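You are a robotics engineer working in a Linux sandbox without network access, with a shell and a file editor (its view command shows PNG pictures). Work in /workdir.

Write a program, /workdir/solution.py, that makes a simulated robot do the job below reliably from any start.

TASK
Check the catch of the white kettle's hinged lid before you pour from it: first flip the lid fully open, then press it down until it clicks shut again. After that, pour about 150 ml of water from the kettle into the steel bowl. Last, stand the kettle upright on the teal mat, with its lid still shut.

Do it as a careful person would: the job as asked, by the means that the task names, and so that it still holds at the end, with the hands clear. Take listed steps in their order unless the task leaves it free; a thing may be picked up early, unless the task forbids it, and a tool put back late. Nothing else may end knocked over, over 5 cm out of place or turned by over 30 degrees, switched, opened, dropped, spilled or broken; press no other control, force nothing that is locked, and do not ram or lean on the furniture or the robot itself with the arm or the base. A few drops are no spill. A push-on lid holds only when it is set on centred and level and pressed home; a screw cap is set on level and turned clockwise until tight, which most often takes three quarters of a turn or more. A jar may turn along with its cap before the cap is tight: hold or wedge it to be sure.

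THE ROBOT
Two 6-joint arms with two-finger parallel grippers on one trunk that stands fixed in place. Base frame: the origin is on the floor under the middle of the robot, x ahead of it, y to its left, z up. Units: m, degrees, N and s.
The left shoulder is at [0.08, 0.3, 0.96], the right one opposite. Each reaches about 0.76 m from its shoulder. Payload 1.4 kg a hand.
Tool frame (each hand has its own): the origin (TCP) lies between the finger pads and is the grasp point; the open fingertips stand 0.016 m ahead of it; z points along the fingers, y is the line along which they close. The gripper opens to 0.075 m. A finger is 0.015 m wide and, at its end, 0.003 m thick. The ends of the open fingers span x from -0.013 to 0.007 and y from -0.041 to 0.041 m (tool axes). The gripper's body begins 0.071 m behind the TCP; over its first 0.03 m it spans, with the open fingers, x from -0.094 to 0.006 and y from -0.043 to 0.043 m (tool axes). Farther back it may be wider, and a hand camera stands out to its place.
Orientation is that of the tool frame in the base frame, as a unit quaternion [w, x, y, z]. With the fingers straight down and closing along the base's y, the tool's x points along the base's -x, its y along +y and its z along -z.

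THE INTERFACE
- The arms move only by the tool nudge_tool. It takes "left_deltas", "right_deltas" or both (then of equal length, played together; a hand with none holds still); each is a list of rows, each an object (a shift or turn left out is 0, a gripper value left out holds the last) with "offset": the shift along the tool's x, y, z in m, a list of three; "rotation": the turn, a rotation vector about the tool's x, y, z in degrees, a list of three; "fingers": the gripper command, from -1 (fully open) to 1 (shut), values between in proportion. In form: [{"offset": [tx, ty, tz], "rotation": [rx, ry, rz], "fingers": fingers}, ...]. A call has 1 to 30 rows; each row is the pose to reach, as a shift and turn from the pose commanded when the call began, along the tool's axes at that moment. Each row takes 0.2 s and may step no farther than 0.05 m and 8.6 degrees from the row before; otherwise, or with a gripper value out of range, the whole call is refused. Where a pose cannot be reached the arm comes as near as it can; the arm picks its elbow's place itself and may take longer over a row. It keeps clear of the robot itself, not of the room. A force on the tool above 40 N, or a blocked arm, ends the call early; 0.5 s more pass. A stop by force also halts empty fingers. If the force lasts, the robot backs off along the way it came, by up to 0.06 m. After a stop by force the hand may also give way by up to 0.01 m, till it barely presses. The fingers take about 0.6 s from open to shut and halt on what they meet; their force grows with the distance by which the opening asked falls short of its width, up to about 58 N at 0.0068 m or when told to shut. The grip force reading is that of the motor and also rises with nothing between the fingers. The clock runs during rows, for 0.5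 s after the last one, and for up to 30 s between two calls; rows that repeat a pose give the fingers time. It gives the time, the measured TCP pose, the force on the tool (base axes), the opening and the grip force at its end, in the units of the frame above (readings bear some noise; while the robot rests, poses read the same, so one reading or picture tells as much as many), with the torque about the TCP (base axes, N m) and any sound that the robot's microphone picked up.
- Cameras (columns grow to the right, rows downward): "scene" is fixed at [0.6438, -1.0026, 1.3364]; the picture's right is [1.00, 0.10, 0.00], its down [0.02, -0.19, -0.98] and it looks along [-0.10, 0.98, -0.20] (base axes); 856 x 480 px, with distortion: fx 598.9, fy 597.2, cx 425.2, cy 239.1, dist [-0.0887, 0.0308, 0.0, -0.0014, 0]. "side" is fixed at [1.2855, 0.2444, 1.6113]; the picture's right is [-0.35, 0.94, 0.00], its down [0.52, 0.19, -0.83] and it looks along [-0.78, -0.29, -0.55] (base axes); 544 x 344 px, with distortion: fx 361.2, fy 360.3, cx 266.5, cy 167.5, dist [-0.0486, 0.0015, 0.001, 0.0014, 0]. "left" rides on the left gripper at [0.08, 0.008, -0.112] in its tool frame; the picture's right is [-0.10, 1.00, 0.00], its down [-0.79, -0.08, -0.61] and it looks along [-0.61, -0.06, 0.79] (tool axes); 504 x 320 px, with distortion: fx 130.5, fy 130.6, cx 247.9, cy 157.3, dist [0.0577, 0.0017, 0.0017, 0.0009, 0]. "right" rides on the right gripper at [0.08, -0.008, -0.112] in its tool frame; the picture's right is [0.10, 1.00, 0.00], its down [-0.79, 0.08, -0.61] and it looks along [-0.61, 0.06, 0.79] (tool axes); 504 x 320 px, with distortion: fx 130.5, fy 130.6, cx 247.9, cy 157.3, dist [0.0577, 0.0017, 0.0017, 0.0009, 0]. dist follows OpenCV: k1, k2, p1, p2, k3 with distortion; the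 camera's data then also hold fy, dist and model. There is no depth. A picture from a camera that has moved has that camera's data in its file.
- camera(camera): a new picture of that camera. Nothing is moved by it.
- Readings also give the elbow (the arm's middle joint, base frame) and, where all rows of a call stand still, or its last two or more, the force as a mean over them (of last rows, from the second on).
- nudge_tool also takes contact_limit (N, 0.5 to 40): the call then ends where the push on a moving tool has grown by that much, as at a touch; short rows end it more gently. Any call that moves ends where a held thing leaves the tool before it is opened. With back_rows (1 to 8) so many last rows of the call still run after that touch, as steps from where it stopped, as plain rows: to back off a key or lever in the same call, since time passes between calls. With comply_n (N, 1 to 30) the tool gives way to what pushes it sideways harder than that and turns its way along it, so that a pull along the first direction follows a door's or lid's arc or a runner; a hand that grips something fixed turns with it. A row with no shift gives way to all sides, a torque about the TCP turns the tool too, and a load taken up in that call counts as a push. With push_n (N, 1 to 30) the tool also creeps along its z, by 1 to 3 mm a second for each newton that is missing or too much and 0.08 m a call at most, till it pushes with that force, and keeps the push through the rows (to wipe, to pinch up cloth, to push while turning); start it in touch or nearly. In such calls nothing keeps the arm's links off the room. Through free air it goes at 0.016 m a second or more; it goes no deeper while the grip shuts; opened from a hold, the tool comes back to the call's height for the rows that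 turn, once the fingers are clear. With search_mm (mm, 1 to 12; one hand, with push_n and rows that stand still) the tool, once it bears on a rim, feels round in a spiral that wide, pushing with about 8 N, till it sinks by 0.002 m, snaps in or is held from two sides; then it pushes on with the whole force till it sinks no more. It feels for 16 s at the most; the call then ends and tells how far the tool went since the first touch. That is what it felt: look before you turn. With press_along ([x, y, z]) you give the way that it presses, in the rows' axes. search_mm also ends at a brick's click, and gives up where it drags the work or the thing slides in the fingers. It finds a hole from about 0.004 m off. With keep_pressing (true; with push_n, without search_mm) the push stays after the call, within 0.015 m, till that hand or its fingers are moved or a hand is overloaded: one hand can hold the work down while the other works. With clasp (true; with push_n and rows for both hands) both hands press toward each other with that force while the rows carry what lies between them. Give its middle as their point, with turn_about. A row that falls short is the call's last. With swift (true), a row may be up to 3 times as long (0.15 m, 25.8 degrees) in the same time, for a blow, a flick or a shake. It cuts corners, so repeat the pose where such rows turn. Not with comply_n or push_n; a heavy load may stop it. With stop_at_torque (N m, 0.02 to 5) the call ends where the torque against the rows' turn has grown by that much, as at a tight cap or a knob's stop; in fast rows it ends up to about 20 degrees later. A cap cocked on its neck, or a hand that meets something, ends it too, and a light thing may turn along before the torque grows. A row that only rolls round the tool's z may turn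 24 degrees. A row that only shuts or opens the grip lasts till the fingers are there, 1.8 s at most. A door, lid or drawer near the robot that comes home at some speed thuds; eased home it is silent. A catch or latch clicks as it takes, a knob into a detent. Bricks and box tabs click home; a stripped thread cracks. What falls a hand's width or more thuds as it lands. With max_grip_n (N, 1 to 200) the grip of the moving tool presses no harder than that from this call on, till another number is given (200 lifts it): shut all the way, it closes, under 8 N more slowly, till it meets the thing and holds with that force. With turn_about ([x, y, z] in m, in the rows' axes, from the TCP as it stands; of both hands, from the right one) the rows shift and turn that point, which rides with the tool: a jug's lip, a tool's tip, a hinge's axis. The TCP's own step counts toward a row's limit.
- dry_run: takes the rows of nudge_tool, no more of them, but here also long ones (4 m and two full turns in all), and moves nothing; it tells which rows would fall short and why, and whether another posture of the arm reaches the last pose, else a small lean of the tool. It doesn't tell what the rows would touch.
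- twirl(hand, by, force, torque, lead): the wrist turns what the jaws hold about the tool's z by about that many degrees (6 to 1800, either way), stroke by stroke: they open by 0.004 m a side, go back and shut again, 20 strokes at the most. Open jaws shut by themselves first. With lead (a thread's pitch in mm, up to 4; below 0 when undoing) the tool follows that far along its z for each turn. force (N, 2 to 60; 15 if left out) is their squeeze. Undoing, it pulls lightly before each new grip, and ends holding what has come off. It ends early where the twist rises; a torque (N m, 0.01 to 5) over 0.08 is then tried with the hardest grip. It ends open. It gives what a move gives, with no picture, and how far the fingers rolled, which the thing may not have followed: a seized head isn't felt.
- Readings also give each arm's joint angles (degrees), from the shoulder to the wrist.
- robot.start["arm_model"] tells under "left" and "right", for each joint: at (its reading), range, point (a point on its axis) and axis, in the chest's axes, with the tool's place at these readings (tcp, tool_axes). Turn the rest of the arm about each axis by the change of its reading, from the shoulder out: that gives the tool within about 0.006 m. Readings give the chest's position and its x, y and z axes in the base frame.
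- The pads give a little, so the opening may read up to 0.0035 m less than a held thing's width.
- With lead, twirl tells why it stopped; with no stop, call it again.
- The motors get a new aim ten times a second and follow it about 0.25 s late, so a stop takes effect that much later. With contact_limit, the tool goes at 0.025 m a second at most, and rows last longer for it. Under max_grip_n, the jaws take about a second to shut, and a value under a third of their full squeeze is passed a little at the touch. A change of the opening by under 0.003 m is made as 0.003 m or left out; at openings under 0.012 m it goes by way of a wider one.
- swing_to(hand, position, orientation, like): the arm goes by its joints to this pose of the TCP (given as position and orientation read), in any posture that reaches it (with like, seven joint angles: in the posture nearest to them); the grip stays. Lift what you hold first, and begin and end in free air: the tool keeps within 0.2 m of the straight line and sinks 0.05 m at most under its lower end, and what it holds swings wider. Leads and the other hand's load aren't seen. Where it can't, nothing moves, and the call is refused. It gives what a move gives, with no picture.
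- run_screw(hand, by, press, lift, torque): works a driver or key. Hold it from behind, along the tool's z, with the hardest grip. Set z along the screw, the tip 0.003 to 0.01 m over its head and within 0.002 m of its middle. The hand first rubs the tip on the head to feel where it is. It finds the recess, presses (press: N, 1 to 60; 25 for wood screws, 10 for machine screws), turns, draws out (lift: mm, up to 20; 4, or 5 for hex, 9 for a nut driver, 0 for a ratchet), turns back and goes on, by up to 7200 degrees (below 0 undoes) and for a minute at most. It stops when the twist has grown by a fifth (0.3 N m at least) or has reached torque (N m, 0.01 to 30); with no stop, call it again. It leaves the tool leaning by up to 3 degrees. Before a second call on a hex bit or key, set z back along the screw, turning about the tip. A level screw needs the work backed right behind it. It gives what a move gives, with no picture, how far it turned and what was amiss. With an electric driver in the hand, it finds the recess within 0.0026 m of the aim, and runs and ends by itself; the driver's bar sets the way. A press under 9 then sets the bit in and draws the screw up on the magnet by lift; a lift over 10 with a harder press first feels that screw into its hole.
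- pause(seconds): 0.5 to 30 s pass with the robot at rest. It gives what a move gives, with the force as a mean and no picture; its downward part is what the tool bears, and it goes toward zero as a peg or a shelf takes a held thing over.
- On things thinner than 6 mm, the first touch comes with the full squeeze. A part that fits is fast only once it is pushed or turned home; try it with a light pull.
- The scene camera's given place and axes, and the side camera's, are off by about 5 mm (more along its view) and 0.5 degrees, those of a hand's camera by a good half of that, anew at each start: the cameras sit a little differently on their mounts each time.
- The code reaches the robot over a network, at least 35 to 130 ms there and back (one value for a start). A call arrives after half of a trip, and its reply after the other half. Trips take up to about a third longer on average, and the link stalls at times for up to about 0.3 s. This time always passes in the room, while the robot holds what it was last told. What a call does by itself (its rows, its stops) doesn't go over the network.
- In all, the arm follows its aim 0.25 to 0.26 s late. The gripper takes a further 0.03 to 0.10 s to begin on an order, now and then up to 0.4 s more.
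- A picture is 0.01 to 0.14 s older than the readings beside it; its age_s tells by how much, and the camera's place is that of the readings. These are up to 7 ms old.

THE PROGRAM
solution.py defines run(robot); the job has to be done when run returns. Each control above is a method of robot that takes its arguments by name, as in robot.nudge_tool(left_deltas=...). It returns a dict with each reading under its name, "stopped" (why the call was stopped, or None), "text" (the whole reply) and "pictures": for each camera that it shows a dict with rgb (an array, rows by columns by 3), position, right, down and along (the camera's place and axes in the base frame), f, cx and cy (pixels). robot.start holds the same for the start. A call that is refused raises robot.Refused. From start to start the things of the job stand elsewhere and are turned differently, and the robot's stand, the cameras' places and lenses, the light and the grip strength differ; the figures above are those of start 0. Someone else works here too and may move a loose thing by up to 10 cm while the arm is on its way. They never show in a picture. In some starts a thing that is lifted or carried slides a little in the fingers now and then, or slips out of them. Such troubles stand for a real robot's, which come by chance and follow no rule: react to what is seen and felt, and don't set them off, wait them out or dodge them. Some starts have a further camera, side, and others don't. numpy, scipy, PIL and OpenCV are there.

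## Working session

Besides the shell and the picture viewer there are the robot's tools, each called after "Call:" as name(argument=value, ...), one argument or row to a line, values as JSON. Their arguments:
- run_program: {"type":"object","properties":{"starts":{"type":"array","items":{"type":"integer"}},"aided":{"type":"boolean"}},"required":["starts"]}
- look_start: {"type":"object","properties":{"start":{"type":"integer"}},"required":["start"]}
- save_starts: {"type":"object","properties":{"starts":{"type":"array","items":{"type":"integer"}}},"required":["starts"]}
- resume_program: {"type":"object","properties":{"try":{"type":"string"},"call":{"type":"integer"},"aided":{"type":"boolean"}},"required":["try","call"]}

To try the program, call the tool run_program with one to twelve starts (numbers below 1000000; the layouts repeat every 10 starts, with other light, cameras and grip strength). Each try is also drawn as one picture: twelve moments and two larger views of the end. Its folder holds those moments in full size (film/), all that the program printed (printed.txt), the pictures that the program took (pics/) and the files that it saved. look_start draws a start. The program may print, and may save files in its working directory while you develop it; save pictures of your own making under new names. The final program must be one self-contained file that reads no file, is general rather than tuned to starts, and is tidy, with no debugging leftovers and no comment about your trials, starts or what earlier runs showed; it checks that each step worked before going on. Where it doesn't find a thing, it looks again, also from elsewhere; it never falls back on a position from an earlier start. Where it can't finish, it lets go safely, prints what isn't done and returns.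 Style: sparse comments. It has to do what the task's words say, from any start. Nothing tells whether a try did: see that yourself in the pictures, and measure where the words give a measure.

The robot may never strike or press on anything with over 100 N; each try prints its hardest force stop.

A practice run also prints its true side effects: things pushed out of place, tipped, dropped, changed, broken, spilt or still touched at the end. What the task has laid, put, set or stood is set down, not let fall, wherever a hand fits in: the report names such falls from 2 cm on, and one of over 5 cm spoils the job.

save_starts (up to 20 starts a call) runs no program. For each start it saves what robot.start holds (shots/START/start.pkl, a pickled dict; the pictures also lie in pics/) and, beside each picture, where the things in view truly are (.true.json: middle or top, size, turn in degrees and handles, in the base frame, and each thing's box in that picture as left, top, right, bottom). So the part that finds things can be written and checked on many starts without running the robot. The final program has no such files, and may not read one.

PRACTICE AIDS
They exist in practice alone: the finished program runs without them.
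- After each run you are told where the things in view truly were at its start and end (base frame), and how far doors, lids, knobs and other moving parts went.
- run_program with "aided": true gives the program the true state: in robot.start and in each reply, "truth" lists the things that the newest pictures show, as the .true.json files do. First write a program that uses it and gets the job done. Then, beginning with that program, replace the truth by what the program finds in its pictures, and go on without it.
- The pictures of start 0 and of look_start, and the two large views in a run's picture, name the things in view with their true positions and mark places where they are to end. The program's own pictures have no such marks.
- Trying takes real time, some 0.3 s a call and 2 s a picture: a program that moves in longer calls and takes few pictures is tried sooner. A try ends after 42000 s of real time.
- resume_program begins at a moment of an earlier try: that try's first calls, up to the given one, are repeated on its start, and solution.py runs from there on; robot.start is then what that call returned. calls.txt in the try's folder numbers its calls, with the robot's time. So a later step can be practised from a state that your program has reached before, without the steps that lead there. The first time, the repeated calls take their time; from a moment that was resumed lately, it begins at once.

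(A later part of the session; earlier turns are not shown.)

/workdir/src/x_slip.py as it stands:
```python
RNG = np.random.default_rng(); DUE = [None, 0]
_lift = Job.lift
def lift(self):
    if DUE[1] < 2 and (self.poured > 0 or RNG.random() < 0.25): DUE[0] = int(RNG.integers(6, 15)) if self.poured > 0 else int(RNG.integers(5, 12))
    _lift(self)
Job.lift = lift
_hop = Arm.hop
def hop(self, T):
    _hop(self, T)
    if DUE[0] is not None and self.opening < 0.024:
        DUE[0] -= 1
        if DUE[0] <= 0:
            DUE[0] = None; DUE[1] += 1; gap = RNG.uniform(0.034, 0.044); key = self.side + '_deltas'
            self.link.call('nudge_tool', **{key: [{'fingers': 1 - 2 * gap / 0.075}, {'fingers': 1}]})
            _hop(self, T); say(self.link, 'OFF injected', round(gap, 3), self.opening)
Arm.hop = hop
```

Call:
run_program(
  starts=[100,101,142,103,104,215,106,107,108,109,173,166],
  aided=true,
)

```text
start 100: the program ran to its end; ended at 254 s after 253 calls; force stops 0; side effects: kettle tipped; spilled 14 ml or g; kettle is still touched; kettle was dropped, not set down; something was spilt; picture: runs/045_start100/film.png
truly, at the start (base frame, m): kettle lid middle [0.467, 0.134, 1.099], turned to -0.0 degrees (shut 0.0, open 82.0); kettle middle [0.495, 0.133, 0.998], turned -3.0 degrees; steel mixing bowl middle [0.498, -0.248, 0.962], turned 97.0 degrees; silicone mat middle [0.749, 0.045, 0.903], turned 90.0 degrees; silicone spatula middle [0.468, -0.531, 0.906], turned -90.0 degrees; kettle switch middle [0.515, 0.035, 0.922], turned to -0.0 degrees (shut 0.0, open 14.0); medium glass beaker middle [0.701, 0.24, 0.947], turned -102.0 degrees; rinsing beaker middle [0.724, 0.367, 0.963], turned -82.0 degrees
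truly, at the end (base frame, m): kettle lid middle [0.128, 0.07, 0.942], turned to -0.0 degrees (shut 0.0, open 82.0); kettle middle [0.212, 0.095, 0.886], turned 102.0 degrees; steel mixing bowl middle [0.498, -0.248, 0.962], turned 97.0 degrees; silicone mat middle [0.749, 0.045, 0.903], turned 90.0 degrees; kettle switch middle [0.315, 0.158, 0.919], turned to -0.0 degrees (shut 0.0, open 14.0); silicone spatula middle [0.468, -0.531, 0.906], turned -90.0 degrees
truly, parts that move: kettle lid turns from 0 (shut) to 82 (open) degrees: -0 at the start, -0 to 82 on the way, -0 at the end; kettle switch turns from 0 (shut) to 14 (open) degrees: -0 at the start, -0 to -0 on the way, -0 at the end
[ 139.9   456 #141] OFF injected 0.041 0.0
Trying again: the handle is not between the fingers.
Trying again: the kettle is not to be seen.
Trying again: the kettle is not to be seen.
Trying again: the kettle is not to be seen.
Trying again: the kettle is not to be seen.
Not done: pour the water, stand the kettle on the mat. Reason: the kettle is not to be seen.

start 101: the program ran to its end; ended at 388 s after 374 calls; force stops 0; side effects: none; picture: runs/045_start101/film.png
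truly, at the start (base frame, m): kettle lid middle [0.472, 0.164, 1.099], turned to -0.0 degrees (shut 0.0, open 82.0); kettle middle [0.491, 0.144, 0.998], turned -45.0 degrees; steel mixing bowl middle [0.498, -0.234, 0.962], turned -78.0 degrees; silicone mat middle [0.7, 0.044, 0.903], turned -90.0 degrees; silicone spatula middle [0.468, -0.531, 0.906], turned -90.0 degrees; kettle switch middle [0.44, 0.058, 0.922], turned to -0.0 degrees (shut 0.0, open 14.0); medium glass beaker middle [0.701, 0.223, 0.947], turned -102.0 degrees; rinsing beaker middle [0.724, 0.35, 0.963], turned -82.0 degrees; cream jar lid middle [0.665, -0.55, 0.949], turned -80.0 degrees
truly, at the end (base frame, m): kettle lid middle [0.573, 0.062, 1.103], turned to -0.0 degrees (shut 0.0, open 82.0); kettle middle [0.559, 0.044, 1.001], turned -137.0 degrees; steel mixing bowl middle [0.499, -0.238, 0.962], turned -78.0 degrees; silicone mat middle [0.7, 0.044, 0.903], turned -90.0 degrees; kettle switch middle [0.481, 0.098, 0.92], turned to 0.0 degrees (shut 0.0, open 14.0); silicone spatula middle [0.468, -0.531, 0.906], turned -90.0 degrees
truly, parts that move: kettle lid turns from 0 (shut) to 82 (open) degrees: -0 at the start, -0 to 82 on the way, -0 at the end; kettle switch turns from 0 (shut) to 14 (open) degrees: -0 at the start, -0 to -0 on the way, 0 at the end
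[ 152.7   226 #159] WEIGH [11.40 11.10 11.11 11.09 11.28 11.07 11.13 11.25] 11.15
[ 217.1   322 #232] OFF injected 0.037 0.0
Trying again: the handle is not between the fingers.
[ 227.4   336 #240] OFF 0.32
[ 266.3   558 #270] OFF injected 0.042 0.0
Trying again: the left arm was stopped (stopped in row 5 (left hand): the arm was blocked (hand on something o
Trying again: the left arm was stopped (out of reach).
[ 323.9   790 #313] OFF 0.113
Trying again: the handle is out of reach.
[ 348.3   829 #337] OFF 0.113
Trying again: the handle is out of reach.
[ 373.2   870 #361] OFF 0.113
Not done: stand the kettle on the mat. Reason: the handle is out of reach.

start 142: the program ran to its end; ended at 291 s after 330 calls; force stops 0; side effects: none; picture: runs/045_start142/film.png
truly, at the start (base frame, m): kettle lid middle [0.484, 0.241, 1.099], turned to -0.0 degrees (shut 0.0, open 82.0); kettle middle [0.456, 0.24, 0.998], turned -177.0 degrees; steel mixing bowl middle [0.546, -0.155, 0.962], turned -142.0 degrees; silicone mat middle [0.713, 0.143, 0.903], turned 102.0 degrees; silicone spatula middle [0.468, -0.481, 0.906], turned -90.0 degrees; kettle switch middle [0.427, 0.336, 0.922], turned to -0.0 degrees (shut 0.0, open 14.0); cream jar lid middle [0.665, -0.5, 0.949], turned -80.0 degrees; cream jar middle [0.665, -0.5, 0.926], turned -80.0 degrees; cream jar lid middle [0.645, -0.625, 0.949], turned -60.0 degrees
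truly, at the end (base frame, m): kettle lid middle [0.703, 0.143, 1.105], turned to -0.0 degrees (shut 0.0, open 82.0); kettle middle [0.678, 0.131, 1.004], turned -155.0 degrees; steel mixing bowl middle [0.546, -0.155, 0.962], turned -142.0 degrees; silicone mat middle [0.713, 0.143, 0.903], turned 102.0 degrees; silicone spatula middle [0.468, -0.481, 0.906], turned -90.0 degrees
truly, parts that move: kettle lid turns from 0 (shut) to 82 (open) degrees: -0 at the start, -0 to 82 on the way, -0 at the end; kettle switch turns from 0 (shut) to 14 (open) degrees: -0 at the start, -0 to -0 on the way, 0 at the end
Trying again: the kettle has slid in the fingers.
Trying again: the kettle has slid in the fingers.
[ 202.6   298 #227] WEIGH [11.16 10.92 10.77 11.13 10.85 11.28 10.91 11.10] 11.01
[ 262.9   391 #299] OFF injected 0.041 0.0238
[ 290.5   438 #329] OFF 0.008
Done, with about 150 ml poured.

start 103: the program ran to its end; ended at 302 s after 335 calls; force stops 0; side effects: none; picture: runs/045_start103/film.png
truly, at the start (base frame, m): kettle lid middle [0.448, 0.152, 1.099], turned to -0.0 degrees (shut 0.0, open 82.0); kettle middle [0.42, 0.159, 0.998], turned 167.0 degrees; steel mixing bowl middle [0.582, -0.218, 0.962], turned 85.0 degrees; silicone mat middle [0.743, 0.044, 0.903], turned -3.0 degrees; kettle switch middle [0.419, 0.259, 0.922], turned to -0.0 degrees (shut 0.0, open 14.0); silicone spatula middle [0.468, -0.531, 0.906], turned -90.0 degrees; medium glass beaker middle [0.701, 0.248, 0.947], turned -102.0 degrees; rinsing beaker middle [0.724, 0.375, 0.963], turned -82.0 degrees; cream jar lid middle [0.665, -0.55, 0.949], turned -80.0 degrees
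truly, at the end (base frame, m): kettle lid middle [0.741, 0.034, 1.105], turned to -0.0 degrees (shut 0.0, open 82.0); kettle middle [0.716, 0.02, 1.004], turned -150.0 degrees; steel mixing bowl middle [0.586, -0.264, 0.962], turned 97.0 degrees; silicone mat middle [0.74, 0.038, 0.903], turned -2.0 degrees; silicone spatula middle [0.468, -0.531, 0.906], turned -90.0 degrees
truly, parts that move: kettle lid turns from 0 (shut) to 82 (open) degrees: -0 at the start, -0 to 82 on the way, -0 at the end; kettle switch turns from 0 (shut) to 14 (open) degrees: -0 at the start, -0 to -0 on the way, 0 at the end
[ 107.5   160 #114] OFF injected 0.034 0.0216
Trying again: the kettle has slid in the fingers.
[ 181.3   274 #203] WEIGH [11.28 10.87 11.22 10.92 11.21 11.06 10.83 11.13] 11.06
[ 235.3   554 #266] OFF injected 0.039 0.0
Trying again: the left arm was stopped (stopped in row 5 (left hand): the arm was blocked (hand on something o
Trying again: the left arm was stopped (out of reach).
[ 259.0   601 #287] OFF 0.138
[ 301.8   675 #334] OFF 0.002
Done, with about 150 ml poured.

start 104: the program ran to its end; ended at 282 s after 296 calls; force stops 0; side effects: none; picture: runs/045_start104/film.png
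truly, at the start (base frame, m): kettle lid middle [0.493, 0.021, 1.099], turned to -0.0 degrees (shut 0.0, open 82.0); kettle middle [0.484, -0.006, 0.998], turned -109.0 degrees; steel mixing bowl middle [0.51, -0.353, 0.962], turned 2.0 degrees; silicone mat middle [0.7, -0.058, 0.903], turned -90.0 degrees; silicone spatula middle [0.468, -0.631, 0.906], turned -90.0 degrees; kettle switch middle [0.384, 0.004, 0.922], turned to -0.0 degrees (shut 0.0, open 14.0); rinsing beaker middle [0.724, 0.248, 0.963], turned -82.0 degrees; medium glass beaker middle [0.701, 0.121, 0.947], turned -102.0 degrees
truly, at the end (base frame, m): kettle lid middle [0.686, -0.064, 1.105], turned to -0.0 degrees (shut 0.0, open 82.0); kettle middle [0.667, -0.043, 1.004], turned 135.0 degrees; steel mixing bowl middle [0.51, -0.353, 0.962], turned 2.0 degrees; silicone mat middle [0.7, -0.058, 0.903], turned -90.0 degrees; silicone spatula middle [0.468, -0.631, 0.906], turned -90.0 degrees
truly, parts that move: kettle lid turns from 0 (shut) to 82 (open) degrees: -0 at the start, -0 to 82 on the way, -0 at the end; kettle switch turns from 0 (shut) to 14 (open) degrees: -0 at the start, -0 to -0 on the way, 0 at the end
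[ 113.2   175 #114] OFF injected 0.035 0.0
Trying again: the handle is not between the fingers.
Trying again: the kettle has slid in the fingers.
Trying again: the kettle has slid in the fingers.
[ 249.0   383 #258] WEIGH [11.44 10.71 10.97 10.98 11.09 11.16 11.24 10.99] 11.07
[ 282.2   442 #296] OFF 0.013
Done, with about 150 ml poured.

start 215: the program ran to its end; ended at 288 s after 323 calls; force stops 0; side effects: none; picture: runs/045_start215/film.png
truly, at the start (base frame, m): kettle lid middle [0.439, 0.095, 1.099], turned to -0.0 degrees (shut 0.0, open 82.0); kettle middle [0.433, 0.123, 0.998], turned 103.0 degrees; steel mixing bowl middle [0.455, -0.21, 0.962], turned -177.0 degrees; silicone mat middle [0.716, -0.019, 0.903], turned 9.0 degrees; kettle switch middle [0.522, 0.168, 0.922], turned to -0.0 degrees (shut 0.0, open 14.0); silicone spatula middle [0.468, -0.581, 0.906], turned -90.0 degrees; medium glass beaker middle [0.701, 0.188, 0.947], turned -102.0 degrees; rinsing beaker middle [0.724, 0.315, 0.963], turned -82.0 degrees
truly, at the end (base frame, m): kettle lid middle [0.416, 0.187, 1.099], turned to -0.0 degrees (shut 0.0, open 82.0); kettle middle [0.402, 0.211, 0.998], turned 121.0 degrees; steel mixing bowl middle [0.455, -0.21, 0.962], turned -177.0 degrees; silicone mat middle [0.716, -0.019, 0.903], turned 9.0 degrees; kettle switch middle [0.472, 0.281, 0.922], turned to 0.0 degrees (shut 0.0, open 14.0); silicone spatula middle [0.468, -0.581, 0.906], turned -90.0 degrees
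truly, parts that move: kettle lid turns from 0 (shut) to 82 (open) degrees: -0 at the start, -0 to 82 on the way, -0 at the end; kettle switch turns from 0 (shut) to 14 (open) degrees: -0 at the start, -0 to -0 on the way, 0 at the end
[ 103.3   166 #123] WEIGH [11.05 11.04 11.01 11.01 10.83 11.18 10.91 11.01] 10.99
Trying again: the handle is out of reach.
[ 130.3   208 #157] OFF 0.314
[ 156.8   352 #191] OFF injected 0.042 0.0
Trying again: the handle is out of reach.
[ 172.2   376 #206] OFF 0.34
[ 192.2   408 #227] OFF injected 0.04 0.0
Trying again: the handle is not between the fingers.
[ 203.2   425 #235] OFF 0.352
Trying again: the right arm was stopped (stopped in row 4 (right hand): the arm was blocked; the commanded pos
[ 240.7   484 #272] OFF 0.358
Trying again: the right arm was stopped (stopped in row 4 (right hand): the arm was blocked; the commanded pos
Not done: stand the kettle on the mat. Reason: the right arm was stopped (stopped in row 4 (right hand): the a

start 106: the program ran to its end; ended at 329 s after 347 calls; force stops 0; side effects: kettle tipped; spilled 21 ml or g; kettle is still touched; something was spilt; picture: runs/045_start106/film.png
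truly, at the start (base frame, m): kettle lid middle [0.543, 0.227, 1.099], turned to -0.0 degrees (shut 0.0, open 82.0); kettle middle [0.542, 0.199, 0.998], turned -90.0 degrees; steel mixing bowl middle [0.478, -0.252, 0.962], turned -101.0 degrees; silicone mat middle [0.754, 0.14, 0.903], turned -175.0 degrees; kettle switch middle [0.446, 0.174, 0.922], turned to -0.0 degrees (shut 0.0, open 14.0); silicone spatula middle [0.468, -0.581, 0.906], turned -90.0 degrees; medium glass beaker middle [0.701, 0.315, 0.947], turned -102.0 degrees; rinsing beaker middle [0.724, 0.442, 0.963], turned -82.0 degrees
truly, at the end (base frame, m): kettle lid middle [0.13, 0.137, 0.94], turned to -0.0 degrees (shut 0.0, open 82.0); kettle middle [0.221, 0.109, 0.897], turned -90.0 degrees; steel mixing bowl middle [0.478, -0.252, 0.962], turned -101.0 degrees; silicone mat middle [0.754, 0.14, 0.903], turned -175.0 degrees; silicone spatula middle [0.468, -0.581, 0.906], turned -90.0 degrees
truly, parts that move: kettle lid turns from 0 (shut) to 82 (open) degrees: -0 at the start, -0 to 82 on the way, -0 at the end; kettle switch turns from 0 (shut) to 14 (open) degrees: -0 at the start, -0 to -0 on the way, -0 at the end
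[ 111.8   180 #130] WEIGH [11.26 11.03 11.00 11.27 11.08 11.00 11.08 11.01] 11.07
[ 158.9   256 #187] OFF injected 0.042 0.0
Trying again: the handle is not between the fingers.
[ 175.8   278 #205] OFF 0.338
[ 214.1   554 #237] OFF injected 0.041 0.0
Trying again: the left arm was stopped (stopped in row 5 (left hand): the arm was blocked (hand on something o
Trying again: the left arm was stopped (out of reach).
[ 270.4   842 #286] OFF 0.486
Trying again: the handle is out of reach.
[ 293.6   910 #310] OFF 0.428
Trying again: the handle is out of reach.
[ 316.1   974 #334] OFF 0.426
Not done: stand the kettle on the mat. Reason: the handle is out of reach.

start 107: the program ran to its end; ended at 358 s after 403 calls; force stops 0; side effects: kettle tipped; spilled 195 ml or g; something was spilt; picture: runs/045_start107/film.png
truly, at the start (base frame, m): kettle lid middle [0.424, 0.178, 1.099], turned to -0.0 degrees (shut 0.0, open 82.0); kettle middle [0.417, 0.15, 0.998], turned -102.0 degrees; steel mixing bowl middle [0.461, -0.22, 0.962], turned -34.0 degrees; silicone mat middle [0.709, 0.119, 0.903], turned -155.0 degrees; kettle switch middle [0.318, 0.148, 0.922], turned to -0.0 degrees (shut 0.0, open 14.0); silicone spatula middle [0.468, -0.581, 0.906], turned -90.0 degrees; medium glass beaker middle [0.701, 0.312, 0.947], turned -102.0 degrees; rinsing beaker middle [0.724, 0.439, 0.963], turned -82.0 degrees
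truly, at the end (base frame, m): kettle lid middle [0.683, -0.025, 0.962], turned to 0.0 degrees (shut 0.0, open 82.0); kettle middle [0.589, 0.021, 0.957], turned -132.0 degrees; steel mixing bowl middle [0.465, -0.242, 0.962], turned -47.0 degrees; silicone mat middle [0.71, 0.119, 0.903], turned -155.0 degrees; kettle switch middle [0.493, 0.016, 1.038], turned to -0.0 degrees (shut 0.0, open 14.0); silicone spatula middle [0.468, -0.581, 0.906], turned -90.0 degrees
truly, parts that move: kettle lid turns from 0 (shut) to 82 (open) degrees: -0 at the start, -0 to 82 on the way, 0 at the end; kettle switch turns from 0 (shut) to 14 (open) degrees: -0 at the start, -0 to -0 on the way, -0 at the end
[ 115.2   173 #133] WEIGH [11.50 11.22 11.24 11.50 11.14 11.39 11.12 11.51] 11.32
[ 178.8   544 #214] OFF injected 0.04 0.0
Trying again: the kettle is not to be seen.
[ 241.3  1143 #284] OFF 0.43
Trying again: the handle is out of reach.
Trying again: the kettle is not to be seen.
Trying again: the kettle is not to be seen.
Trying again: the kettle is not to be seen.
[ 332.1  1287 #383] OFF 0.37
Not done: stand the kettle on the mat. Reason: the right hand has lost sight of the kettle.

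start 108: the program ran to its end; ended at 250 s after 243 calls; force stops 0; side effects: kettle tipped; spilled 5 ml or g; kettle is still touched; kettle was dropped, not set down; something was spilt; picture: runs/045_start108/film.png
truly, at the start (base frame, m): kettle lid middle [0.459, 0.247, 1.099], turned to -0.0 degrees (shut 0.0, open 82.0); kettle middle [0.455, 0.219, 0.998], turned -97.0 degrees; steel mixing bowl middle [0.561, -0.165, 0.962], turned 1.0 degrees; silicone mat middle [0.734, 0.19, 0.903], turned -23.0 degrees; kettle switch middle [0.357, 0.206, 0.922], turned to -0.0 degrees (shut 0.0, open 14.0); silicone spatula middle [0.468, -0.481, 0.906], turned -90.0 degrees; medium glass beaker middle [0.654, 0.379, 0.947], turned -102.0 degrees; cream jar lid middle [0.665, -0.5, 0.949], turned -80.0 degrees; cream jar middle [0.665, -0.5, 0.926], turned -80.0 degrees; cream jar lid middle [0.645, -0.625, 0.949], turned -60.0 degrees
truly, at the end (base frame, m): kettle lid middle [0.127, 0.138, 0.952], turned to -0.0 degrees (shut 0.0, open 82.0); kettle middle [0.205, 0.163, 0.888], turned 105.0 degrees; steel mixing bowl middle [0.561, -0.165, 0.962], turned 1.0 degrees; silicone mat middle [0.734, 0.19, 0.903], turned -23.0 degrees; kettle switch middle [0.311, 0.227, 0.911], turned to -0.0 degrees (shut 0.0, open 14.0); silicone spatula middle [0.468, -0.481, 0.906], turned -90.0 degrees
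truly, parts that move: kettle lid turns from 0 (shut) to 82 (open) degrees: -0 at the start, -0 to 82 on the way, -0 at the end; kettle switch turns from 0 (shut) to 14 (open) degrees: -0 at the start, -0 to -0 on the way, -0 at the end
[ 101.0   304 #109] OFF injected 0.04 0.0
Trying again: the handle is not between the fingers.
Trying again: the kettle is not to be seen.
Trying again: the left hand has lost sight of the kettle.
Trying again: the kettle is not to be seen.
Trying again: the left hand has lost sight of the kettle.
Not done: pour the water, stand the kettle on the mat. Reason: the left hand has lost sight of the kettle.

start 109: the program ran to its end; ended at 271 s after 310 calls; force stops 0; side effects: none; picture: runs/045_start109/film.png
truly, at the start (base frame, m): kettle lid middle [0.5, 0.165, 1.099], turned to -0.0 degrees (shut 0.0, open 82.0); kettle middle [0.476, 0.151, 0.998], turned -150.0 degrees; steel mixing bowl middle [0.647, -0.166, 0.962], turned 154.0 degrees; silicone mat middle [0.7, 0.171, 0.903], turned -90.0 degrees; kettle switch middle [0.406, 0.222, 0.922], turned to -0.0 degrees (shut 0.0, open 14.0); silicone spatula middle [0.468, -0.581, 0.906], turned -90.0 degrees; medium glass beaker middle [0.701, 0.35, 0.947], turned -102.0 degrees
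truly, at the end (base frame, m): kettle lid middle [0.695, 0.167, 1.105], turned to -0.0 degrees (shut 0.0, open 82.0); kettle middle [0.671, 0.154, 1.004], turned -150.0 degrees; steel mixing bowl middle [0.647, -0.166, 0.962], turned 154.0 degrees; silicone mat middle [0.7, 0.171, 0.903], turned -90.0 degrees; silicone spatula middle [0.468, -0.581, 0.906], turned -90.0 degrees
truly, parts that move: kettle lid turns from 0 (shut) to 82 (open) degrees: -0 at the start, -0 to 82 on the way, -0 at the end; kettle switch turns from 0 (shut) to 14 (open) degrees: -0 at the start, -0 to -0 on the way, 0 at the end
[  97.2   215 #109] OFF injected 0.036 0.0
Trying again: the handle is not between the fingers.
[ 144.6   310 #162] WEIGH [10.61 10.50 10.33 10.62 10.11 10.41 10.32 10.48] 10.38
[ 209.5   649 #241] OFF injected 0.041 0.0
[ 229.9   821 #262] OFF 0.242
[ 270.6   884 #310] OFF 0.004
Done, with about 150 ml poured.

start 173: the program ran to its end; ended at 316 s after 346 calls; force stops 0; side effects: kettle tipped; picture: runs/045_start173/film.png
truly, at the start (base frame, m): kettle lid middle [0.448, 0.152, 1.099], turned to -0.0 degrees (shut 0.0, open 82.0); kettle middle [0.42, 0.159, 0.998], turned 167.0 degrees; steel mixing bowl middle [0.582, -0.218, 0.962], turned 85.0 degrees; silicone mat middle [0.743, 0.044, 0.903], turned -3.0 degrees; kettle switch middle [0.419, 0.259, 0.922], turned to -0.0 degrees (shut 0.0, open 14.0); silicone spatula middle [0.468, -0.531, 0.906], turned -90.0 degrees; medium glass beaker middle [0.701, 0.248, 0.947], turned -102.0 degrees; rinsing beaker middle [0.724, 0.375, 0.963], turned -82.0 degrees; cream jar lid middle [0.665, -0.55, 0.949], turned -80.0 degrees
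truly, at the end (base frame, m): kettle lid middle [0.438, -0.09, 1.096], turned to -0.0 degrees (shut 0.0, open 82.0); kettle middle [0.446, -0.046, 1.002], turned -79.0 degrees; steel mixing bowl middle [0.582, -0.218, 0.962], turned 85.0 degrees; silicone mat middle [0.743, 0.044, 0.903], turned -3.0 degrees; kettle switch middle [0.357, -0.023, 0.916], turned to -0.0 degrees (shut 0.0, open 14.0); silicone spatula middle [0.468, -0.531, 0.906], turned -90.0 degrees
truly, parts that move: kettle lid turns from 0 (shut) to 82 (open) degrees: -0 at the start, -0 to 82 on the way, -0 at the end; kettle switch turns from 0 (shut) to 14 (open) degrees: -0 at the start, -0 to -0 on the way, -0 at the end; blender run button slides from 0 (shut) to 3 (open) mm: -0 at the start, -0 to -0 on the way, -0 at the end
[  95.8   152 #110] WEIGH [11.32 10.85 10.98 10.81 11.05 10.78 10.87 10.86] 10.89
[ 155.8   429 #183] OFF injected 0.036 0.0
Trying again: the left arm was stopped (stopped in row 2 (left hand): the arm was blocked (forearm on somethin
Trying again: the left arm was stopped (stopped in row 4 (left hand): the arm was blocked (forearm on somethin
[ 179.2   477 #209] OFF 0.34
[ 211.9   679 #238] OFF injected 0.044 0.0
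Trying again: the kettle is not to be seen.
Trying again: the kettle is not to be seen.
Trying again: the kettle is not to be seen.
Not done: stand the kettle on the mat. Reason: the kettle is not to be seen.

start 166: the program ran to its end; ended at 379 s after 409 calls; force stops 0; side effects: kettle tipped; spilled 186 ml or g; something was spilt; picture: runs/045_start166/film.png
truly, at the start (base frame, m): kettle lid middle [0.543, 0.227, 1.099], turned to -0.0 degrees (shut 0.0, open 82.0); kettle middle [0.542, 0.199, 0.998], turned -90.0 degrees; steel mixing bowl middle [0.478, -0.252, 0.962], turned -101.0 degrees; silicone mat middle [0.754, 0.14, 0.903], turned -175.0 degrees; kettle switch middle [0.446, 0.174, 0.922], turned to -0.0 degrees (shut 0.0, open 14.0); silicone spatula middle [0.468, -0.581, 0.906], turned -90.0 degrees; medium glass beaker middle [0.701, 0.315, 0.947], turned -102.0 degrees; rinsing beaker middle [0.724, 0.442, 0.963], turned -82.0 degrees
truly, at the end (base frame, m): kettle lid middle [0.696, -0.167, 0.957], turned to -0.0 degrees (shut 0.0, open 82.0); kettle middle [0.606, -0.112, 0.956], turned -138.0 degrees; steel mixing bowl middle [0.478, -0.253, 0.962], turned -100.0 degrees; silicone mat middle [0.754, 0.14, 0.903], turned -175.0 degrees; silicone spatula middle [0.468, -0.581, 0.906], turned -90.0 degrees; kettle switch middle [0.514, -0.107, 1.041], turned to -0.0 degrees (shut 0.0, open 14.0)
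truly, parts that move: kettle lid turns from 0 (shut) to 82 (open) degrees: -0 at the start, -0 to 82 on the way, -0 at the end; kettle switch turns from 0 (shut) to 14 (open) degrees: -0 at the start, -0 to 1.9 on the way, -0 at the end
[ 109.6   177 #127] WEIGH [11.92 11.41 11.12 11.48 11.29 11.60 11.28 11.67] 11.41
[ 172.5   531 #206] OFF injected 0.043 0.0228
Trying again: the left arm was stopped (stopped (left hand): the held thing left the tool; the commanded pose
[ 217.0  1117 #249] OFF 0.485
Trying again: the right hand has lost sight of the kettle.
[ 254.9  1175 #285] OFF 0.485
Trying again: the handle is out of reach.
[ 286.9  1229 #319] OFF 0.483
Trying again: the right hand has lost sight of the kettle.
[ 325.0  1291 #355] OFF 0.485
Trying again: the right hand has lost sight of the kettle.
[ 362.4  1350 #391] OFF 0.484
Not done: stand the kettle on the mat. Reason: the handle is out of reach.
```

```bash
cd /workdir/runs; grep -v "mount\|     go" 045_start215/log.txt | sed -n '/WEIGH/,$p' | grep -v "TROUBLE in \(move\|stand\|pass\)" | cut -c1-235 | head -120
```

```text
[ 103.3   166 #123] WEIGH [11.05 11.04 11.01 11.01 10.83 11.18 10.91 11.01] 10.99
[ 103.3   167 #124]   grip r 0.69 0.0209 held [ 0.126 -0.004  0.090] [ 0.08 -0.96 -0.25] com [ 0.0080 -0.1177 -0.0112] K [0.460 0.048 1.058] up [ 0.00 -0.72  0.70] W 11  lid -0.0 [0.456, -0.087, 1.198] yaw 95.0 tilt 45 foot 0.997
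[ 110.0   178 #132] == come_back gaps 0.0486 0.0205
[ 110.0   178 #132] == pour gaps 0.0486 0.0205
[ 110.0   179 #133] find mat [ 0.718 -0.014  0.900] [0.83] [[0.716, -0.019, 0.903]]
[ 110.0   179 #133] stand left -155 3.4
[ 110.0   179 #133] stand right 130 -6.6
[ 110.0   180 #134]   grip r 0.56 0.0205 held [ 0.127 -0.005  0.095] [ 0.08 -0.98 -0.20] com [ 0.0132 -0.1184 -0.0113] K [0.408 0.060 1.071] up [ 0.03 -0.00  1.00] W 11  lid -0.0 [0.408, 0.063, 1.262] yaw 138.0 tilt 3 foot 1.058
[ 114.6   187 #140] over [0.428 0.102 0.900] carried [0.428 0.106 0.959]  lid -0.0 [0.421, 0.103, 1.144] yaw 176.0 tilt 2 foot 0.942
[ 114.6   187 #140] == bring_over gaps 0.0486 0.0205
[ 114.6   188 #141]   grip r 0.59 0.0205 held [ 0.127 -0.005  0.096] [ 0.10 -0.98 -0.18] com [ 0.0149 -0.1186 -0.0139] K [0.427 0.101 0.958] up [0.00 0.00 1.00] W 11  lid -0.0 [0.421, 0.103, 1.144] yaw 176.0 tilt 2 foot 0.942
[ 120.9   197 #148] == set_down gaps 0.0486 0.0202
[ 124.8   201 #151] == withdraw gaps 0.0486 0.0482
[ 128.6   205 #153] find kettle [0.429 0.109 0.900] [0.64]  lid -0.0 [0.42, 0.103, 1.099] yaw 177.0 tilt 0 foot 0.9
[ 128.6   205 #153]    yaw 170
[ 128.6   205 #153] TROUBLE in take_handle the handle is out of reach best 0  lid -0.0 [0.42, 0.103, 1.099] yaw 177.0 tilt 0 foot 0.9
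Trying again: the handle is out of reach.
[ 128.6   205 #153] == withdraw gaps 0.0486 0.0482
[ 129.5   206 #154] == withdraw gaps 0.0486 0.0482
[ 130.3   207 #156] find bowl [ 0.459 -0.205  0.900] [0.79] [[0.455, -0.21, 0.962]]
[ 130.3   207 #156] find kettle [0.430 0.109 0.900] [0.65]  lid -0.0 [0.42, 0.103, 1.099] yaw 177.0 tilt 0 foot 0.9
[ 130.3   207 #156]    yaw 175
[ 130.3   207 #156] == start_over gaps 0.0486 0.0482
[ 130.3   208 #157] find kettle [0.430 0.109 0.900] [0.64]  lid -0.0 [0.42, 0.103, 1.099] yaw 177.0 tilt 0 foot 0.9
[ 130.3   208 #157]    yaw 175
[ 130.3   208 #157] find mat [ 0.718 -0.014  0.900] [0.85] [[0.716, -0.019, 0.903]]
[ 130.3   208 #157] OFF 0.314
[ 130.3   208 #157] stand left -155 3.4
[ 130.3   208 #157] stand right 130 -3.4
[ 134.9   212 #159]   sight r 0.78 K [0.401 0.113 0.911] yaw 174 up [ 0.07 -0.09] tool [0.125 0.065 0.183]  lid -0.0 [0.42, 0.103, 1.099] yaw 177.0 tilt 0 foot 0.9
[ 137.3   214 #162]   sight r 0.8 K [0.407 0.105 0.911] yaw 174 up [ 0.07 -0.05] tool [0.132 0.063 0.101]  lid -0.0 [0.42, 0.103, 1.099] yaw 177.0 tilt 0 foot 0.9
[ 139.4   217 #165]   sight r 0.76 K [0.405 0.107 0.912] yaw 173 up [ 0.07 -0.05] tool [0.121 0.037 0.093]  lid -0.0 [0.42, 0.103, 1.099] yaw 177.0 tilt 0 foot 0.9
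[ 143.7   224 #171]   sight r 0.67 K [0.401 0.109 0.912] yaw 172 up [ 0.08 -0.07] tool [ 0.122 -0.012  0.093]  lid -0.0 [0.419, 0.105, 1.099] yaw 175.0 tilt 0 foot 0.9
[ 146.6   228 #175]   grip r 0.68 0.0209 held [ 0.124 -0.013  0.091] [ 0.01 -0.97 -0.26] com [ 0.0056 -0.1167 -0.0111] K [0.422 0.113 0.909] up [-0.04 -0.04  1.00] W 11  lid -0.0 [0.419, 0.105, 1.099] yaw 175.0 tilt 0 foot 0.9
[ 146.6   228 #175] calibrated [-0.6  2.9 -0.9  1.5  1.0 -6.4]
[ 146.6   228 #175] == take_handle gaps 0.0486 0.0209
[ 146.6   229 #176]   grip r 0.67 0.0209 held [ 0.124 -0.013  0.090] [ 0.01 -0.97 -0.26] com [ 0.0054 -0.1166 -0.0109] K [0.422 0.104 0.901] up [-0.00 -0.02  1.00] W 11  lid -0.0 [0.419, 0.105, 1.099] yaw 175.0 tilt 0 foot 0.9
[ 152.3   238 #184]   grip r 0.69 0.0209 held [ 0.124 -0.012  0.091] [ 0.01 -0.96 -0.26] com [ 0.0068 -0.1165 -0.0104] K [0.425 0.105 0.953] up [ 0.00 -0.02  1.00] W 11  lid -0.0 [0.42, 0.108, 1.144] yaw 175.0 tilt 1 foot 0.942
[ 152.3   238 #184] == lift gaps 0.0486 0.0209
[ 152.3   239 #185]   grip r 0.69 0.0209 held [ 0.124 -0.012  0.090] [ 0.01 -0.96 -0.27] com [ 0.0068 -0.1164 -0.0102] K [0.425 0.106 0.953] up [ 0.00 -0.02  1.00] W 11  lid -0.0 [0.42, 0.108, 1.144] yaw 175.0 tilt 1 foot 0.943
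[ 153.3   241 #187] over [0.430 0.109 0.900] carried [0.428 0.111 0.954]  lid -0.0 [0.416, 0.115, 1.146] yaw 179.0 tilt 1 foot 0.947
[ 153.3   241 #187] == bring_over gaps 0.0486 0.0209
[ 153.3   242 #188]   grip r 0.66 0.0209 held [ 0.124 -0.012  0.090] [ 0.01 -0.96 -0.26] com [ 0.0067 -0.1163 -0.0104] K [0.428 0.111 0.954] up [-0.02 -0.02  1.00] W 11  lid -0.0 [0.416, 0.115, 1.146] yaw 179.0 tilt 1 foot 0.947
[ 156.8   352 #191] OFF injected 0.042 0.0
[ 162.1   358 #197] == set_down gaps 0.0486 0.0
[ 166.2   364 #200] == withdraw gaps 0.0486 0.0486
[ 170.0   370 #202] find kettle [0.416 0.142 0.900] [0.69]  lid -0.0 [0.411, 0.139, 1.099] yaw 140.0 tilt 0 foot 0.9
[ 170.0   370 #202]    yaw 175
[ 170.0   370 #202] TROUBLE in take_handle the handle is out of reach best 0  lid -0.0 [0.411, 0.139, 1.099] yaw 140.0 tilt 0 foot 0.9
Trying again: the handle is out of reach.
[ 170.0   370 #202] == withdraw gaps 0.0486 0.0486
[ 171.4   371 #203] == withdraw gaps 0.0486 0.0486
[ 172.2   374 #205] find bowl [ 0.459 -0.205  0.900] [0.79] [[0.455, -0.21, 0.962]]
[ 172.2   374 #205] find kettle [0.417 0.142 0.900] [0.69]  lid -0.0 [0.411, 0.139, 1.099] yaw 140.0 tilt 0 foot 0.9
[ 172.2   374 #205]    yaw 140
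[ 172.2   374 #205] == start_over gaps 0.0486 0.0486
[ 172.2   376 #206] find kettle [0.417 0.142 0.900] [0.69]  lid -0.0 [0.411, 0.139, 1.099] yaw 140.0 tilt 0 foot 0.9
[ 172.2   376 #206]    yaw 140
[ 172.2   376 #206] find mat [ 0.718 -0.014  0.900] [0.85] [[0.716, -0.019, 0.903]]
[ 172.2   376 #206] OFF 0.34
[ 172.2   376 #206] stand left -155 3.4
[ 172.2   376 #206] stand right 130 -3.4
[ 177.4   382 #208]   sight r 0.83 K [0.387 0.163 0.908] yaw 137 up [ 0.06 -0.17] tool [0.133 0.065 0.175]  lid -0.0 [0.411, 0.139, 1.099] yaw 140.0 tilt 0 foot 0.9
[ 179.8   386 #211]   sight r 0.73 K [0.390 0.150 0.909] yaw 135 up [ 0.09 -0.15] tool [0.133 0.068 0.100]  lid -0.0 [0.411, 0.139, 1.099] yaw 140.0 tilt 0 foot 0.9
[ 182.0   390 #214]   sight r 0.78 K [0.392 0.150 0.910] yaw 137 up [ 0.08 -0.14] tool [0.125 0.028 0.093]  lid -0.0 [0.411, 0.139, 1.099] yaw 140.0 tilt 0 foot 0.9
[ 183.2   392 #216]   sight r 0.74 K [0.390 0.150 0.909] yaw 137 up [ 0.08 -0.13] tool [ 0.124 -0.013  0.092]  lid -0.0 [0.411, 0.139, 1.099] yaw 139.0 tilt 0 foot 0.9
[ 184.6   396 #218]   grip r 0.64 0.0209 held [ 0.126 -0.011  0.092] [ 0.03 -0.97 -0.25] com [ 0.0065 -0.1185 -0.0119] K [0.409 0.132 0.897] up [ 0.02 -0.02  1.00] W 11  lid -0.0 [0.411, 0.139, 1.099] yaw 139.0 tilt 0 foot 0.9
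[ 184.6   396 #218] calibrated [-0.4  2.6 -0.4  0.3 -1.1 -8.5]
[ 184.6   396 #218] == take_handle gaps 0.0486 0.0209
[ 184.6   396 #219]   grip r 0.67 0.0209 held [ 0.126 -0.009  0.092] [ 0.05 -0.97 -0.25] com [ 0.0064 -0.1187 -0.0115] K [0.412 0.139 0.902] up [-0.00 -0.01  1.00] W 11  lid -0.0 [0.411, 0.139, 1.099] yaw 139.0 tilt 0 foot 0.9
[ 192.2   408 #227] OFF injected 0.04 0.0
[ 193.0   410 #228] TROUBLE in look_at_grip the handle is not between the fingers best 0  lid -0.0 [0.411, 0.139, 1.099] yaw 139.0 tilt 0 foot 0.9
[ 193.0   410 #228] TROUBLE in lift the handle is not between the fingers best 0  lid -0.0 [0.411, 0.139, 1.099] yaw 139.0 tilt 0 foot 0.9
Trying again: the handle is not between the fingers.
[ 193.0   410 #228] == withdraw gaps 0.0486 0.0
[ 198.7   416 #232] == withdraw gaps 0.0486 0.0486
[ 203.2   422 #234] find bowl [ 0.459 -0.205  0.900] [0.79] [[0.455, -0.21, 0.962]]
[ 203.2   422 #234] find kettle [0.413 0.162 0.900] [0.65]  lid -0.0 [0.409, 0.159, 1.099] yaw 114.0 tilt 0 foot 0.9
[ 203.2   423 #234]    yaw 115
[ 203.2   423 #234] == start_over gaps 0.0486 0.0486
[ 203.2   424 #235] find kettle [0.413 0.162 0.900] [0.64]  lid -0.0 [0.409, 0.159, 1.099] yaw 114.0 tilt 0 foot 0.9
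[ 203.2   424 #235]    yaw 115
[ 203.2   425 #235] find mat [ 0.718 -0.014  0.900] [0.85] [[0.716, -0.019, 0.903]]
[ 203.2   425 #235] OFF 0.352
[ 203.2   425 #235] stand left -155 3.4
[ 203.2   425 #235] stand right 130 -3.4
[ 209.0   432 #237]   sight r 0.78 K [0.382 0.183 0.903] yaw 109 up [ 0.07 -0.16] tool [0.135 0.072 0.167]  lid -0.0 [0.409, 0.159, 1.099] yaw 114.0 tilt 0 foot 0.9
[ 211.7   436 #240]   sight r 0.74 K [0.391 0.175 0.904] yaw 110 up [ 0.05 -0.17] tool [0.135 0.069 0.103]  lid -0.0 [0.409, 0.159, 1.099] yaw 114.0 tilt 0 foot 0.9
[ 214.2   439 #243]   sight r 0.77 K [0.392 0.175 0.906] yaw 112 up [ 0.04 -0.18] tool [0.123 0.030 0.092]  lid -0.0 [0.409, 0.159, 1.099] yaw 114.0 tilt 0 foot 0.9
[ 218.6   446 #249]   sight r 0.74 K [0.390 0.177 0.907] yaw 112 up [ 0.05 -0.17] tool [ 0.124 -0.013  0.093]  lid -0.0 [0.409, 0.16, 1.099] yaw 114.0 tilt 0 foot 0.9
[ 220.4   450 #251]   grip r 0.67 0.0209 held [ 0.126 -0.011  0.092] [ 0.05 -0.97 -0.24] com [ 0.0077 -0.1182 -0.0133] K [0.404 0.158 0.898] up [ 0.02 -0.01  1.00] W 11  lid -0.0 [0.409, 0.16, 1.099] yaw 114.0 tilt 0 foot 0.9
[ 220.4   450 #251] calibrated [-0.5  2.5 -0.3 -1.0 -0.7 -9.6]
[ 220.4   450 #251] == take_handle gaps 0.0486 0.0209
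[ 220.4   450 #252]   grip r 0.66 0.0209 held [ 0.126 -0.009  0.092] [ 0.06 -0.97 -0.23] com [ 0.0078 -0.1182 -0.0140] K [0.406 0.157 0.903] up [ 0.01 -0.01  1.00] W 11  lid -0.0 [0.409, 0.16, 1.099] yaw 114.0 tilt 0 foot 0.9
[ 224.1   456 #255] >> nudge_tool ['stopped in row 4 (right hand): the arm was blocked; the commanded pose is now the measured one']
[ 224.1   456 #255] TROUBLE in lift the right arm was stopped (stopped in row 4 (right hand): the arm was blocked; the commanded pose is now the measured one) best 0.66  lid -0.0 [0.409, 0.16, 1.099] yaw 114.0 tilt 0 foot 0.9
Trying again: the right arm was stopped (stopped in row 4 (right hand): the arm was blocked; the commanded pose is now the measured one).
[ 224.1   456 #255] == come_back gaps 0.0486 0.0212
[ 224.1   457 #256]   grip r 0.65 0.0212 held [ 0.126 -0.008  0.092] [ 0.07 -0.97 -0.23] com [ 0.0099 -0.1181 -0.0139] K [0.389 0.162 0.914] up [0.12 0.02 0.99] W 11  lid -0.0 [0.412, 0.171, 1.106] yaw 116.0 tilt 7 foot 0.898
[ 226.6   462 #260] over [0.413 0.162 0.900] carried [0.411 0.166 0.935]  lid -0.0 [0.413, 0.176, 1.126] yaw 116.0 tilt 1 foot 0.924
[ 226.6   462 #260] == bring_over gaps 0.0486 0.0209
[ 226.6   462 #261]   grip r 0.64 0.0209 held [ 0.127 -0.007  0.091] [ 0.08 -0.97 -0.23] com [ 0.0100 -0.1180 -0.0138] K [0.411 0.167 0.935] up [0.02 0.00 1.00] W 11  lid -0.0 [0.413, 0.176, 1.126] yaw 116.0 tilt 1 foot 0.924
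[ 230.9   469 #265] == set_down gaps 0.0486 0.0209
[ 230.9   469 #265] == withdraw gaps 0.0486 0.0209
[ 235.6   475 #269] == withdraw gaps 0.0486 0.049
[ 240.7   483 #271] find bowl [ 0.459 -0.205  0.900] [0.79] [[0.455, -0.21, 0.962]]
[ 240.7   483 #271] find kettle [0.415 0.176 0.900] [0.68]  lid -0.0 [0.412, 0.174, 1.099] yaw 115.0 tilt 0 foot 0.9
[ 240.7   483 #271]    yaw 115
[ 240.7   483 #271] == start_over gaps 0.0486 0.049
[ 240.7   484 #272] find kettle [0.416 0.176 0.900] [0.68]  lid -0.0 [0.412, 0.174, 1.099] yaw 115.0 tilt 0 foot 0.9
[ 240.7   484 #272]    yaw 115
[ 240.7   484 #272] find mat [ 0.718 -0.014  0.900] [0.85] [[0.716, -0.019, 0.903]]
[ 240.7   484 #272] OFF 0.358
[ 240.7   484 #272] stand left -155 3.4
[ 240.7   484 #272] stand right 130 -3.4
[ 246.6   491 #274]   sight r 0.79 K [0.382 0.199 0.904] yaw 109 up [ 0.08 -0.16] tool [0.134 0.073 0.170]  lid -0.0 [0.412, 0.174, 1.099] yaw 115.0 tilt 0 foot 0.9
[ 249.5   495 #278]   sight r 0.75 K [0.395 0.190 0.904] yaw 110 up [ 0.04 -0.18] tool [0.137 0.070 0.107]  lid -0.0 [0.412, 0.174, 1.099] yaw 115.0 tilt 0 foot 0.9
[ 251.6   498 #281]   sight r 0.76 K [0.393 0.192 0.906] yaw 112 up [ 0.04 -0.18] tool [0.123 0.026 0.094]  lid -0.0 [0.412, 0.174, 1.099] yaw 115.0 tilt 0 foot 0.9
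[ 256.1   505 #287]   sight r 0.74 K [0.395 0.189 0.907] yaw 111 up [ 0.03 -0.18] tool [ 0.126 -0.012  0.084]  lid -0.0 [0.413, 0.174, 1.099] yaw 115.0 tilt 0 foot 0.9
[ 261.4   512 #294]   grip r 0.68 0.0209 held [ 0.126 -0.013  0.097] [ 0.04 -0.97 -0.24] com [ 0.0124 -0.1185 -0.0130] K [0.409 0.170 0.902] up [-0.00 -0.01  1.00] W 11  lid -0.0 [0.413, 0.174, 1.099] yaw 115.0 tilt 0 foot 0.9
```

```bash
cd /workdir/runs; grep -v "mount\|     go" 045_start101/log.txt | sed -n '/OFF 0.32/,$p' | grep -v "TROUBLE in \(move\|stand\|pass\)" | cut -c1-235 | head -75
```

```text
[ 227.4   336 #240] OFF 0.32
[ 227.4   336 #240] stand left -160 13.8
[ 227.4   336 #240] stand right 145 0.4
[ 245.1   354 #244]   sight l 0.81 K [0.435 0.194 0.906] yaw -127 up [-0.06 -0.03] tool [ 0.130 -0.096  0.202]  lid -0.0 [0.417, 0.184, 1.099] yaw -128.0 tilt 0 foot 0.9
[ 247.1   357 #246]   sight l 0.73 K [0.427 0.194 0.909] yaw -127 up [-0.04 -0.05] tool [ 0.120 -0.064  0.103]  lid -0.0 [0.417, 0.184, 1.099] yaw -128.0 tilt 0 foot 0.9
[ 249.3   360 #249]   sight l 0.69 K [0.426 0.192 0.909] yaw -127 up [-0.04 -0.04] tool [ 0.123 -0.032  0.095]  lid -0.0 [0.417, 0.184, 1.099] yaw -128.0 tilt 0 foot 0.9
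[ 250.7   363 #251]   sight l 0.67 K [0.425 0.192 0.909] yaw -127 up [-0.03 -0.05] tool [0.125 0.011 0.092]  lid -0.0 [0.417, 0.184, 1.099] yaw -128.0 tilt 0 foot 0.9
[ 252.2   365 #253]   grip l 0.66 0.0209 held [0.128 0.009 0.089] [ 0.04  0.96 -0.26] com [ 0.0064  0.1196 -0.0117] K [0.418 0.200 0.902] up [0.00 0.03 1.00] W 11  lid -0.0 [0.417, 0.185, 1.099] yaw -128.0 tilt 0 foot 0.9
[ 252.2   365 #253] calibrated [-0.7 -0.6  0.8  0.1  1.5  2.7]
[ 252.2   365 #253] == take_handle gaps 0.0209 0.049
[ 252.2   366 #254]   grip l 0.67 0.0209 held [0.128 0.008 0.089] [ 0.06  0.96 -0.26] com [ 0.0063  0.1197 -0.0116] K [0.418 0.200 0.900] up [-0.00 -0.00  1.00] W 11  lid -0.0 [0.417, 0.185, 1.099] yaw -128.0 tilt 0 foot 0.9
[ 257.9   376 #261]   grip l 0.63 0.0209 held [0.127 0.006 0.089] [ 0.07  0.96 -0.27] com [ 0.0076  0.1191 -0.0109] K [0.419 0.201 0.954] up [ 0.00 -0.01  1.00] W 11  lid -0.0 [0.417, 0.183, 1.149] yaw -128.0 tilt 1 foot 0.949
[ 257.9   376 #261] == lift gaps 0.0209 0.049
[ 257.9   376 #261] == pass_to gaps 0.0209 0.049
[ 257.9   376 #261] stand left -160 14.0
[ 257.9   377 #262]   grip l 0.66 0.0209 held [0.127 0.004 0.089] [ 0.08  0.96 -0.26] com [ 0.0074  0.1190 -0.0108] K [0.419 0.202 0.954] up [ 0.00 -0.01  1.00] W 11  lid -0.0 [0.417, 0.183, 1.149] yaw -128.0 tilt 1 foot 0.949
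[ 266.3   558 #270] OFF injected 0.042 0.0
[ 267.4   639 #271] TROUBLE in look_at_grip the handle is not between the fingers best 0  lid -0.0 [0.417, 0.183, 1.149] yaw -128.0 tilt 1 foot 0.949
[ 269.2   703 #274] over [0.700 0.056 0.906] carried [0.740 0.042 1.168]  lid -0.0 [0.565, 0.059, 1.103] yaw -128.0 tilt 4 foot 0.895
[ 269.2   703 #274] == bring_over gaps 0.0 0.049
[ 269.2   705 #275] find mat [0.700 0.056 0.900] [0.52] [[0.7, 0.044, 0.903]]
[ 269.2   705 #275] TROUBLE in look_at_grip the handle is not between the fingers best 0  lid -0.0 [0.565, 0.059, 1.103] yaw -128.0 tilt 4 foot 0.895
[ 276.9   717 #282] >> nudge_tool ['stopped in row 5 (left hand): the arm was blocked (hand on something outside); the commanded pose is now the measured one']
[ 276.9   717 #282] TROUBLE in set_down the left arm was stopped (stopped in row 5 (left hand): the arm was blocked (hand on something outside); the commanded pose is now the measured one) best 0  lid -0.0 [0.565, 0.059, 1.103] yaw -12
Trying again: the left arm was stopped (stopped in row 5 (left hand): the arm was blocked (hand on something outside); the commanded pose is now the measured one).
[ 279.5   721 #284] >> nudge_tool ["left hand out of reach, approached as far as the arm can: row 1 (row 1: the arm can't take that pose from this posture; short by 0.0 m and 4.0 degrees)"]
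[ 285.2   728 #286] == withdraw gaps 0.0488 0.049
[ 295.1   741 #288] >> nudge_tool ['left hand out of reach, approached as far as the arm can: row 13 (row 13: joint 1, 4, 6 at its end (1 is at the shoulder); short by 0.003 m and 8.0 degrees)']
[ 295.1   741 #288] TROUBLE in start_over the left arm was stopped (out of reach) best 0  lid -0.0 [0.565, 0.059, 1.103] yaw -128.0 tilt 4 foot 0.895
Trying again: the left arm was stopped (out of reach).
[ 295.1   741 #288] == withdraw gaps 0.0488 0.049
[ 303.2   751 #290] == withdraw gaps 0.0488 0.049
[ 304.1   753 #292] find bowl [ 0.499 -0.234  0.900] [0.79] [[0.499, -0.238, 0.962]]
[ 312.9   771 #302] find kettle [0.592 0.078 0.900] [0.45]  lid -0.0 [0.573, 0.062, 1.103] yaw -137.0 tilt 4 foot 0.894
[ 312.9   771 #302]    yaw -10
[ 312.9   771 #302] == start_over gaps 0.0488 0.049
[ 323.9   790 #313] find kettle [0.591 0.078 0.900] [0.45]  lid -0.0 [0.573, 0.062, 1.103] yaw -137.0 tilt 4 foot 0.894
[ 323.9   790 #313]    yaw -10
[ 323.9   790 #313] find mat [0.703 0.059 0.900] [0.72] [[0.7, 0.044, 0.903]]
[ 323.9   790 #313] OFF 0.113
[ 323.9   790 #313] stand left -160 14.1
[ 323.9   790 #313] stand right 150 0.0
[ 323.9   790 #313] TROUBLE in take_handle the handle is out of reach best 0  lid -0.0 [0.573, 0.062, 1.103] yaw -137.0 tilt 4 foot 0.894
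Trying again: the handle is out of reach.
[ 323.9   790 #313] == withdraw gaps 0.0488 0.049
[ 327.4   793 #314] == withdraw gaps 0.0488 0.049
[ 328.9   796 #316] find bowl [ 0.499 -0.234  0.900] [0.79] [[0.499, -0.238, 0.962]]
[ 337.4   811 #326] find kettle [0.591 0.078 0.900] [0.44]  lid -0.0 [0.573, 0.062, 1.103] yaw -137.0 tilt 4 foot 0.894
[ 337.4   811 #326]    yaw -10
[ 337.4   811 #326] == start_over gaps 0.0488 0.049
[ 348.3   829 #337] find kettle [0.592 0.078 0.900] [0.46]  lid -0.0 [0.573, 0.062, 1.103] yaw -137.0 tilt 4 foot 0.894
[ 348.3   829 #337]    yaw -10
[ 348.3   829 #337] find mat [0.703 0.059 0.900] [0.73] [[0.7, 0.044, 0.903]]
[ 348.3   829 #337] OFF 0.113
[ 348.3   829 #337] stand left -160 14.1
[ 348.3   829 #337] stand right 150 0.0
[ 348.3   829 #337] TROUBLE in take_handle the handle is out of reach best 0  lid -0.0 [0.573, 0.062, 1.103] yaw -137.0 tilt 4 foot 0.894
Trying again: the handle is out of reach.
[ 348.3   829 #337] == withdraw gaps 0.0488 0.049
[ 352.0   832 #338] == withdraw gaps 0.0488 0.049
[ 353.4   835 #340] find bowl [ 0.499 -0.234  0.900] [0.79] [[0.499, -0.238, 0.962]]
[ 362.2   852 #350] find kettle [0.591 0.078 0.900] [0.45]  lid -0.0 [0.573, 0.062, 1.103] yaw -137.0 tilt 4 foot 0.894
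[ 362.2   852 #350]    yaw -10
[ 362.2   852 #350] == start_over gaps 0.0488 0.049
[ 373.2   870 #361] find kettle [0.592 0.079 0.900] [0.44]  lid -0.0 [0.573, 0.062, 1.103] yaw -137.0 tilt 4 foot 0.894
[ 373.2   870 #361]    yaw -10
[ 373.2   870 #361] find mat [0.703 0.059 0.900] [0.72] [[0.7, 0.044, 0.903]]
[ 373.2   870 #361] OFF 0.113
[ 373.2   870 #361] stand left -160 14.1
[ 373.2   870 #361] stand right 150 0.0
[ 373.2   870 #361] TROUBLE in take_handle the handle is out of reach best 0  lid -0.0 [0.573, 0.062, 1.103] yaw -137.0 tilt 4 foot 0.894
Not done: stand the kettle on the mat. Reason: the handle is out of reach.
[ 373.2   870 #361] == withdraw gaps 0.0488 0.049
[ 376.7   873 #362] == withdraw gaps 0.0488 0.049
[ 378.2   876 #364] find bowl [ 0.499 -0.234  0.900] [0.80] [[0.499, -0.238, 0.962]]
```

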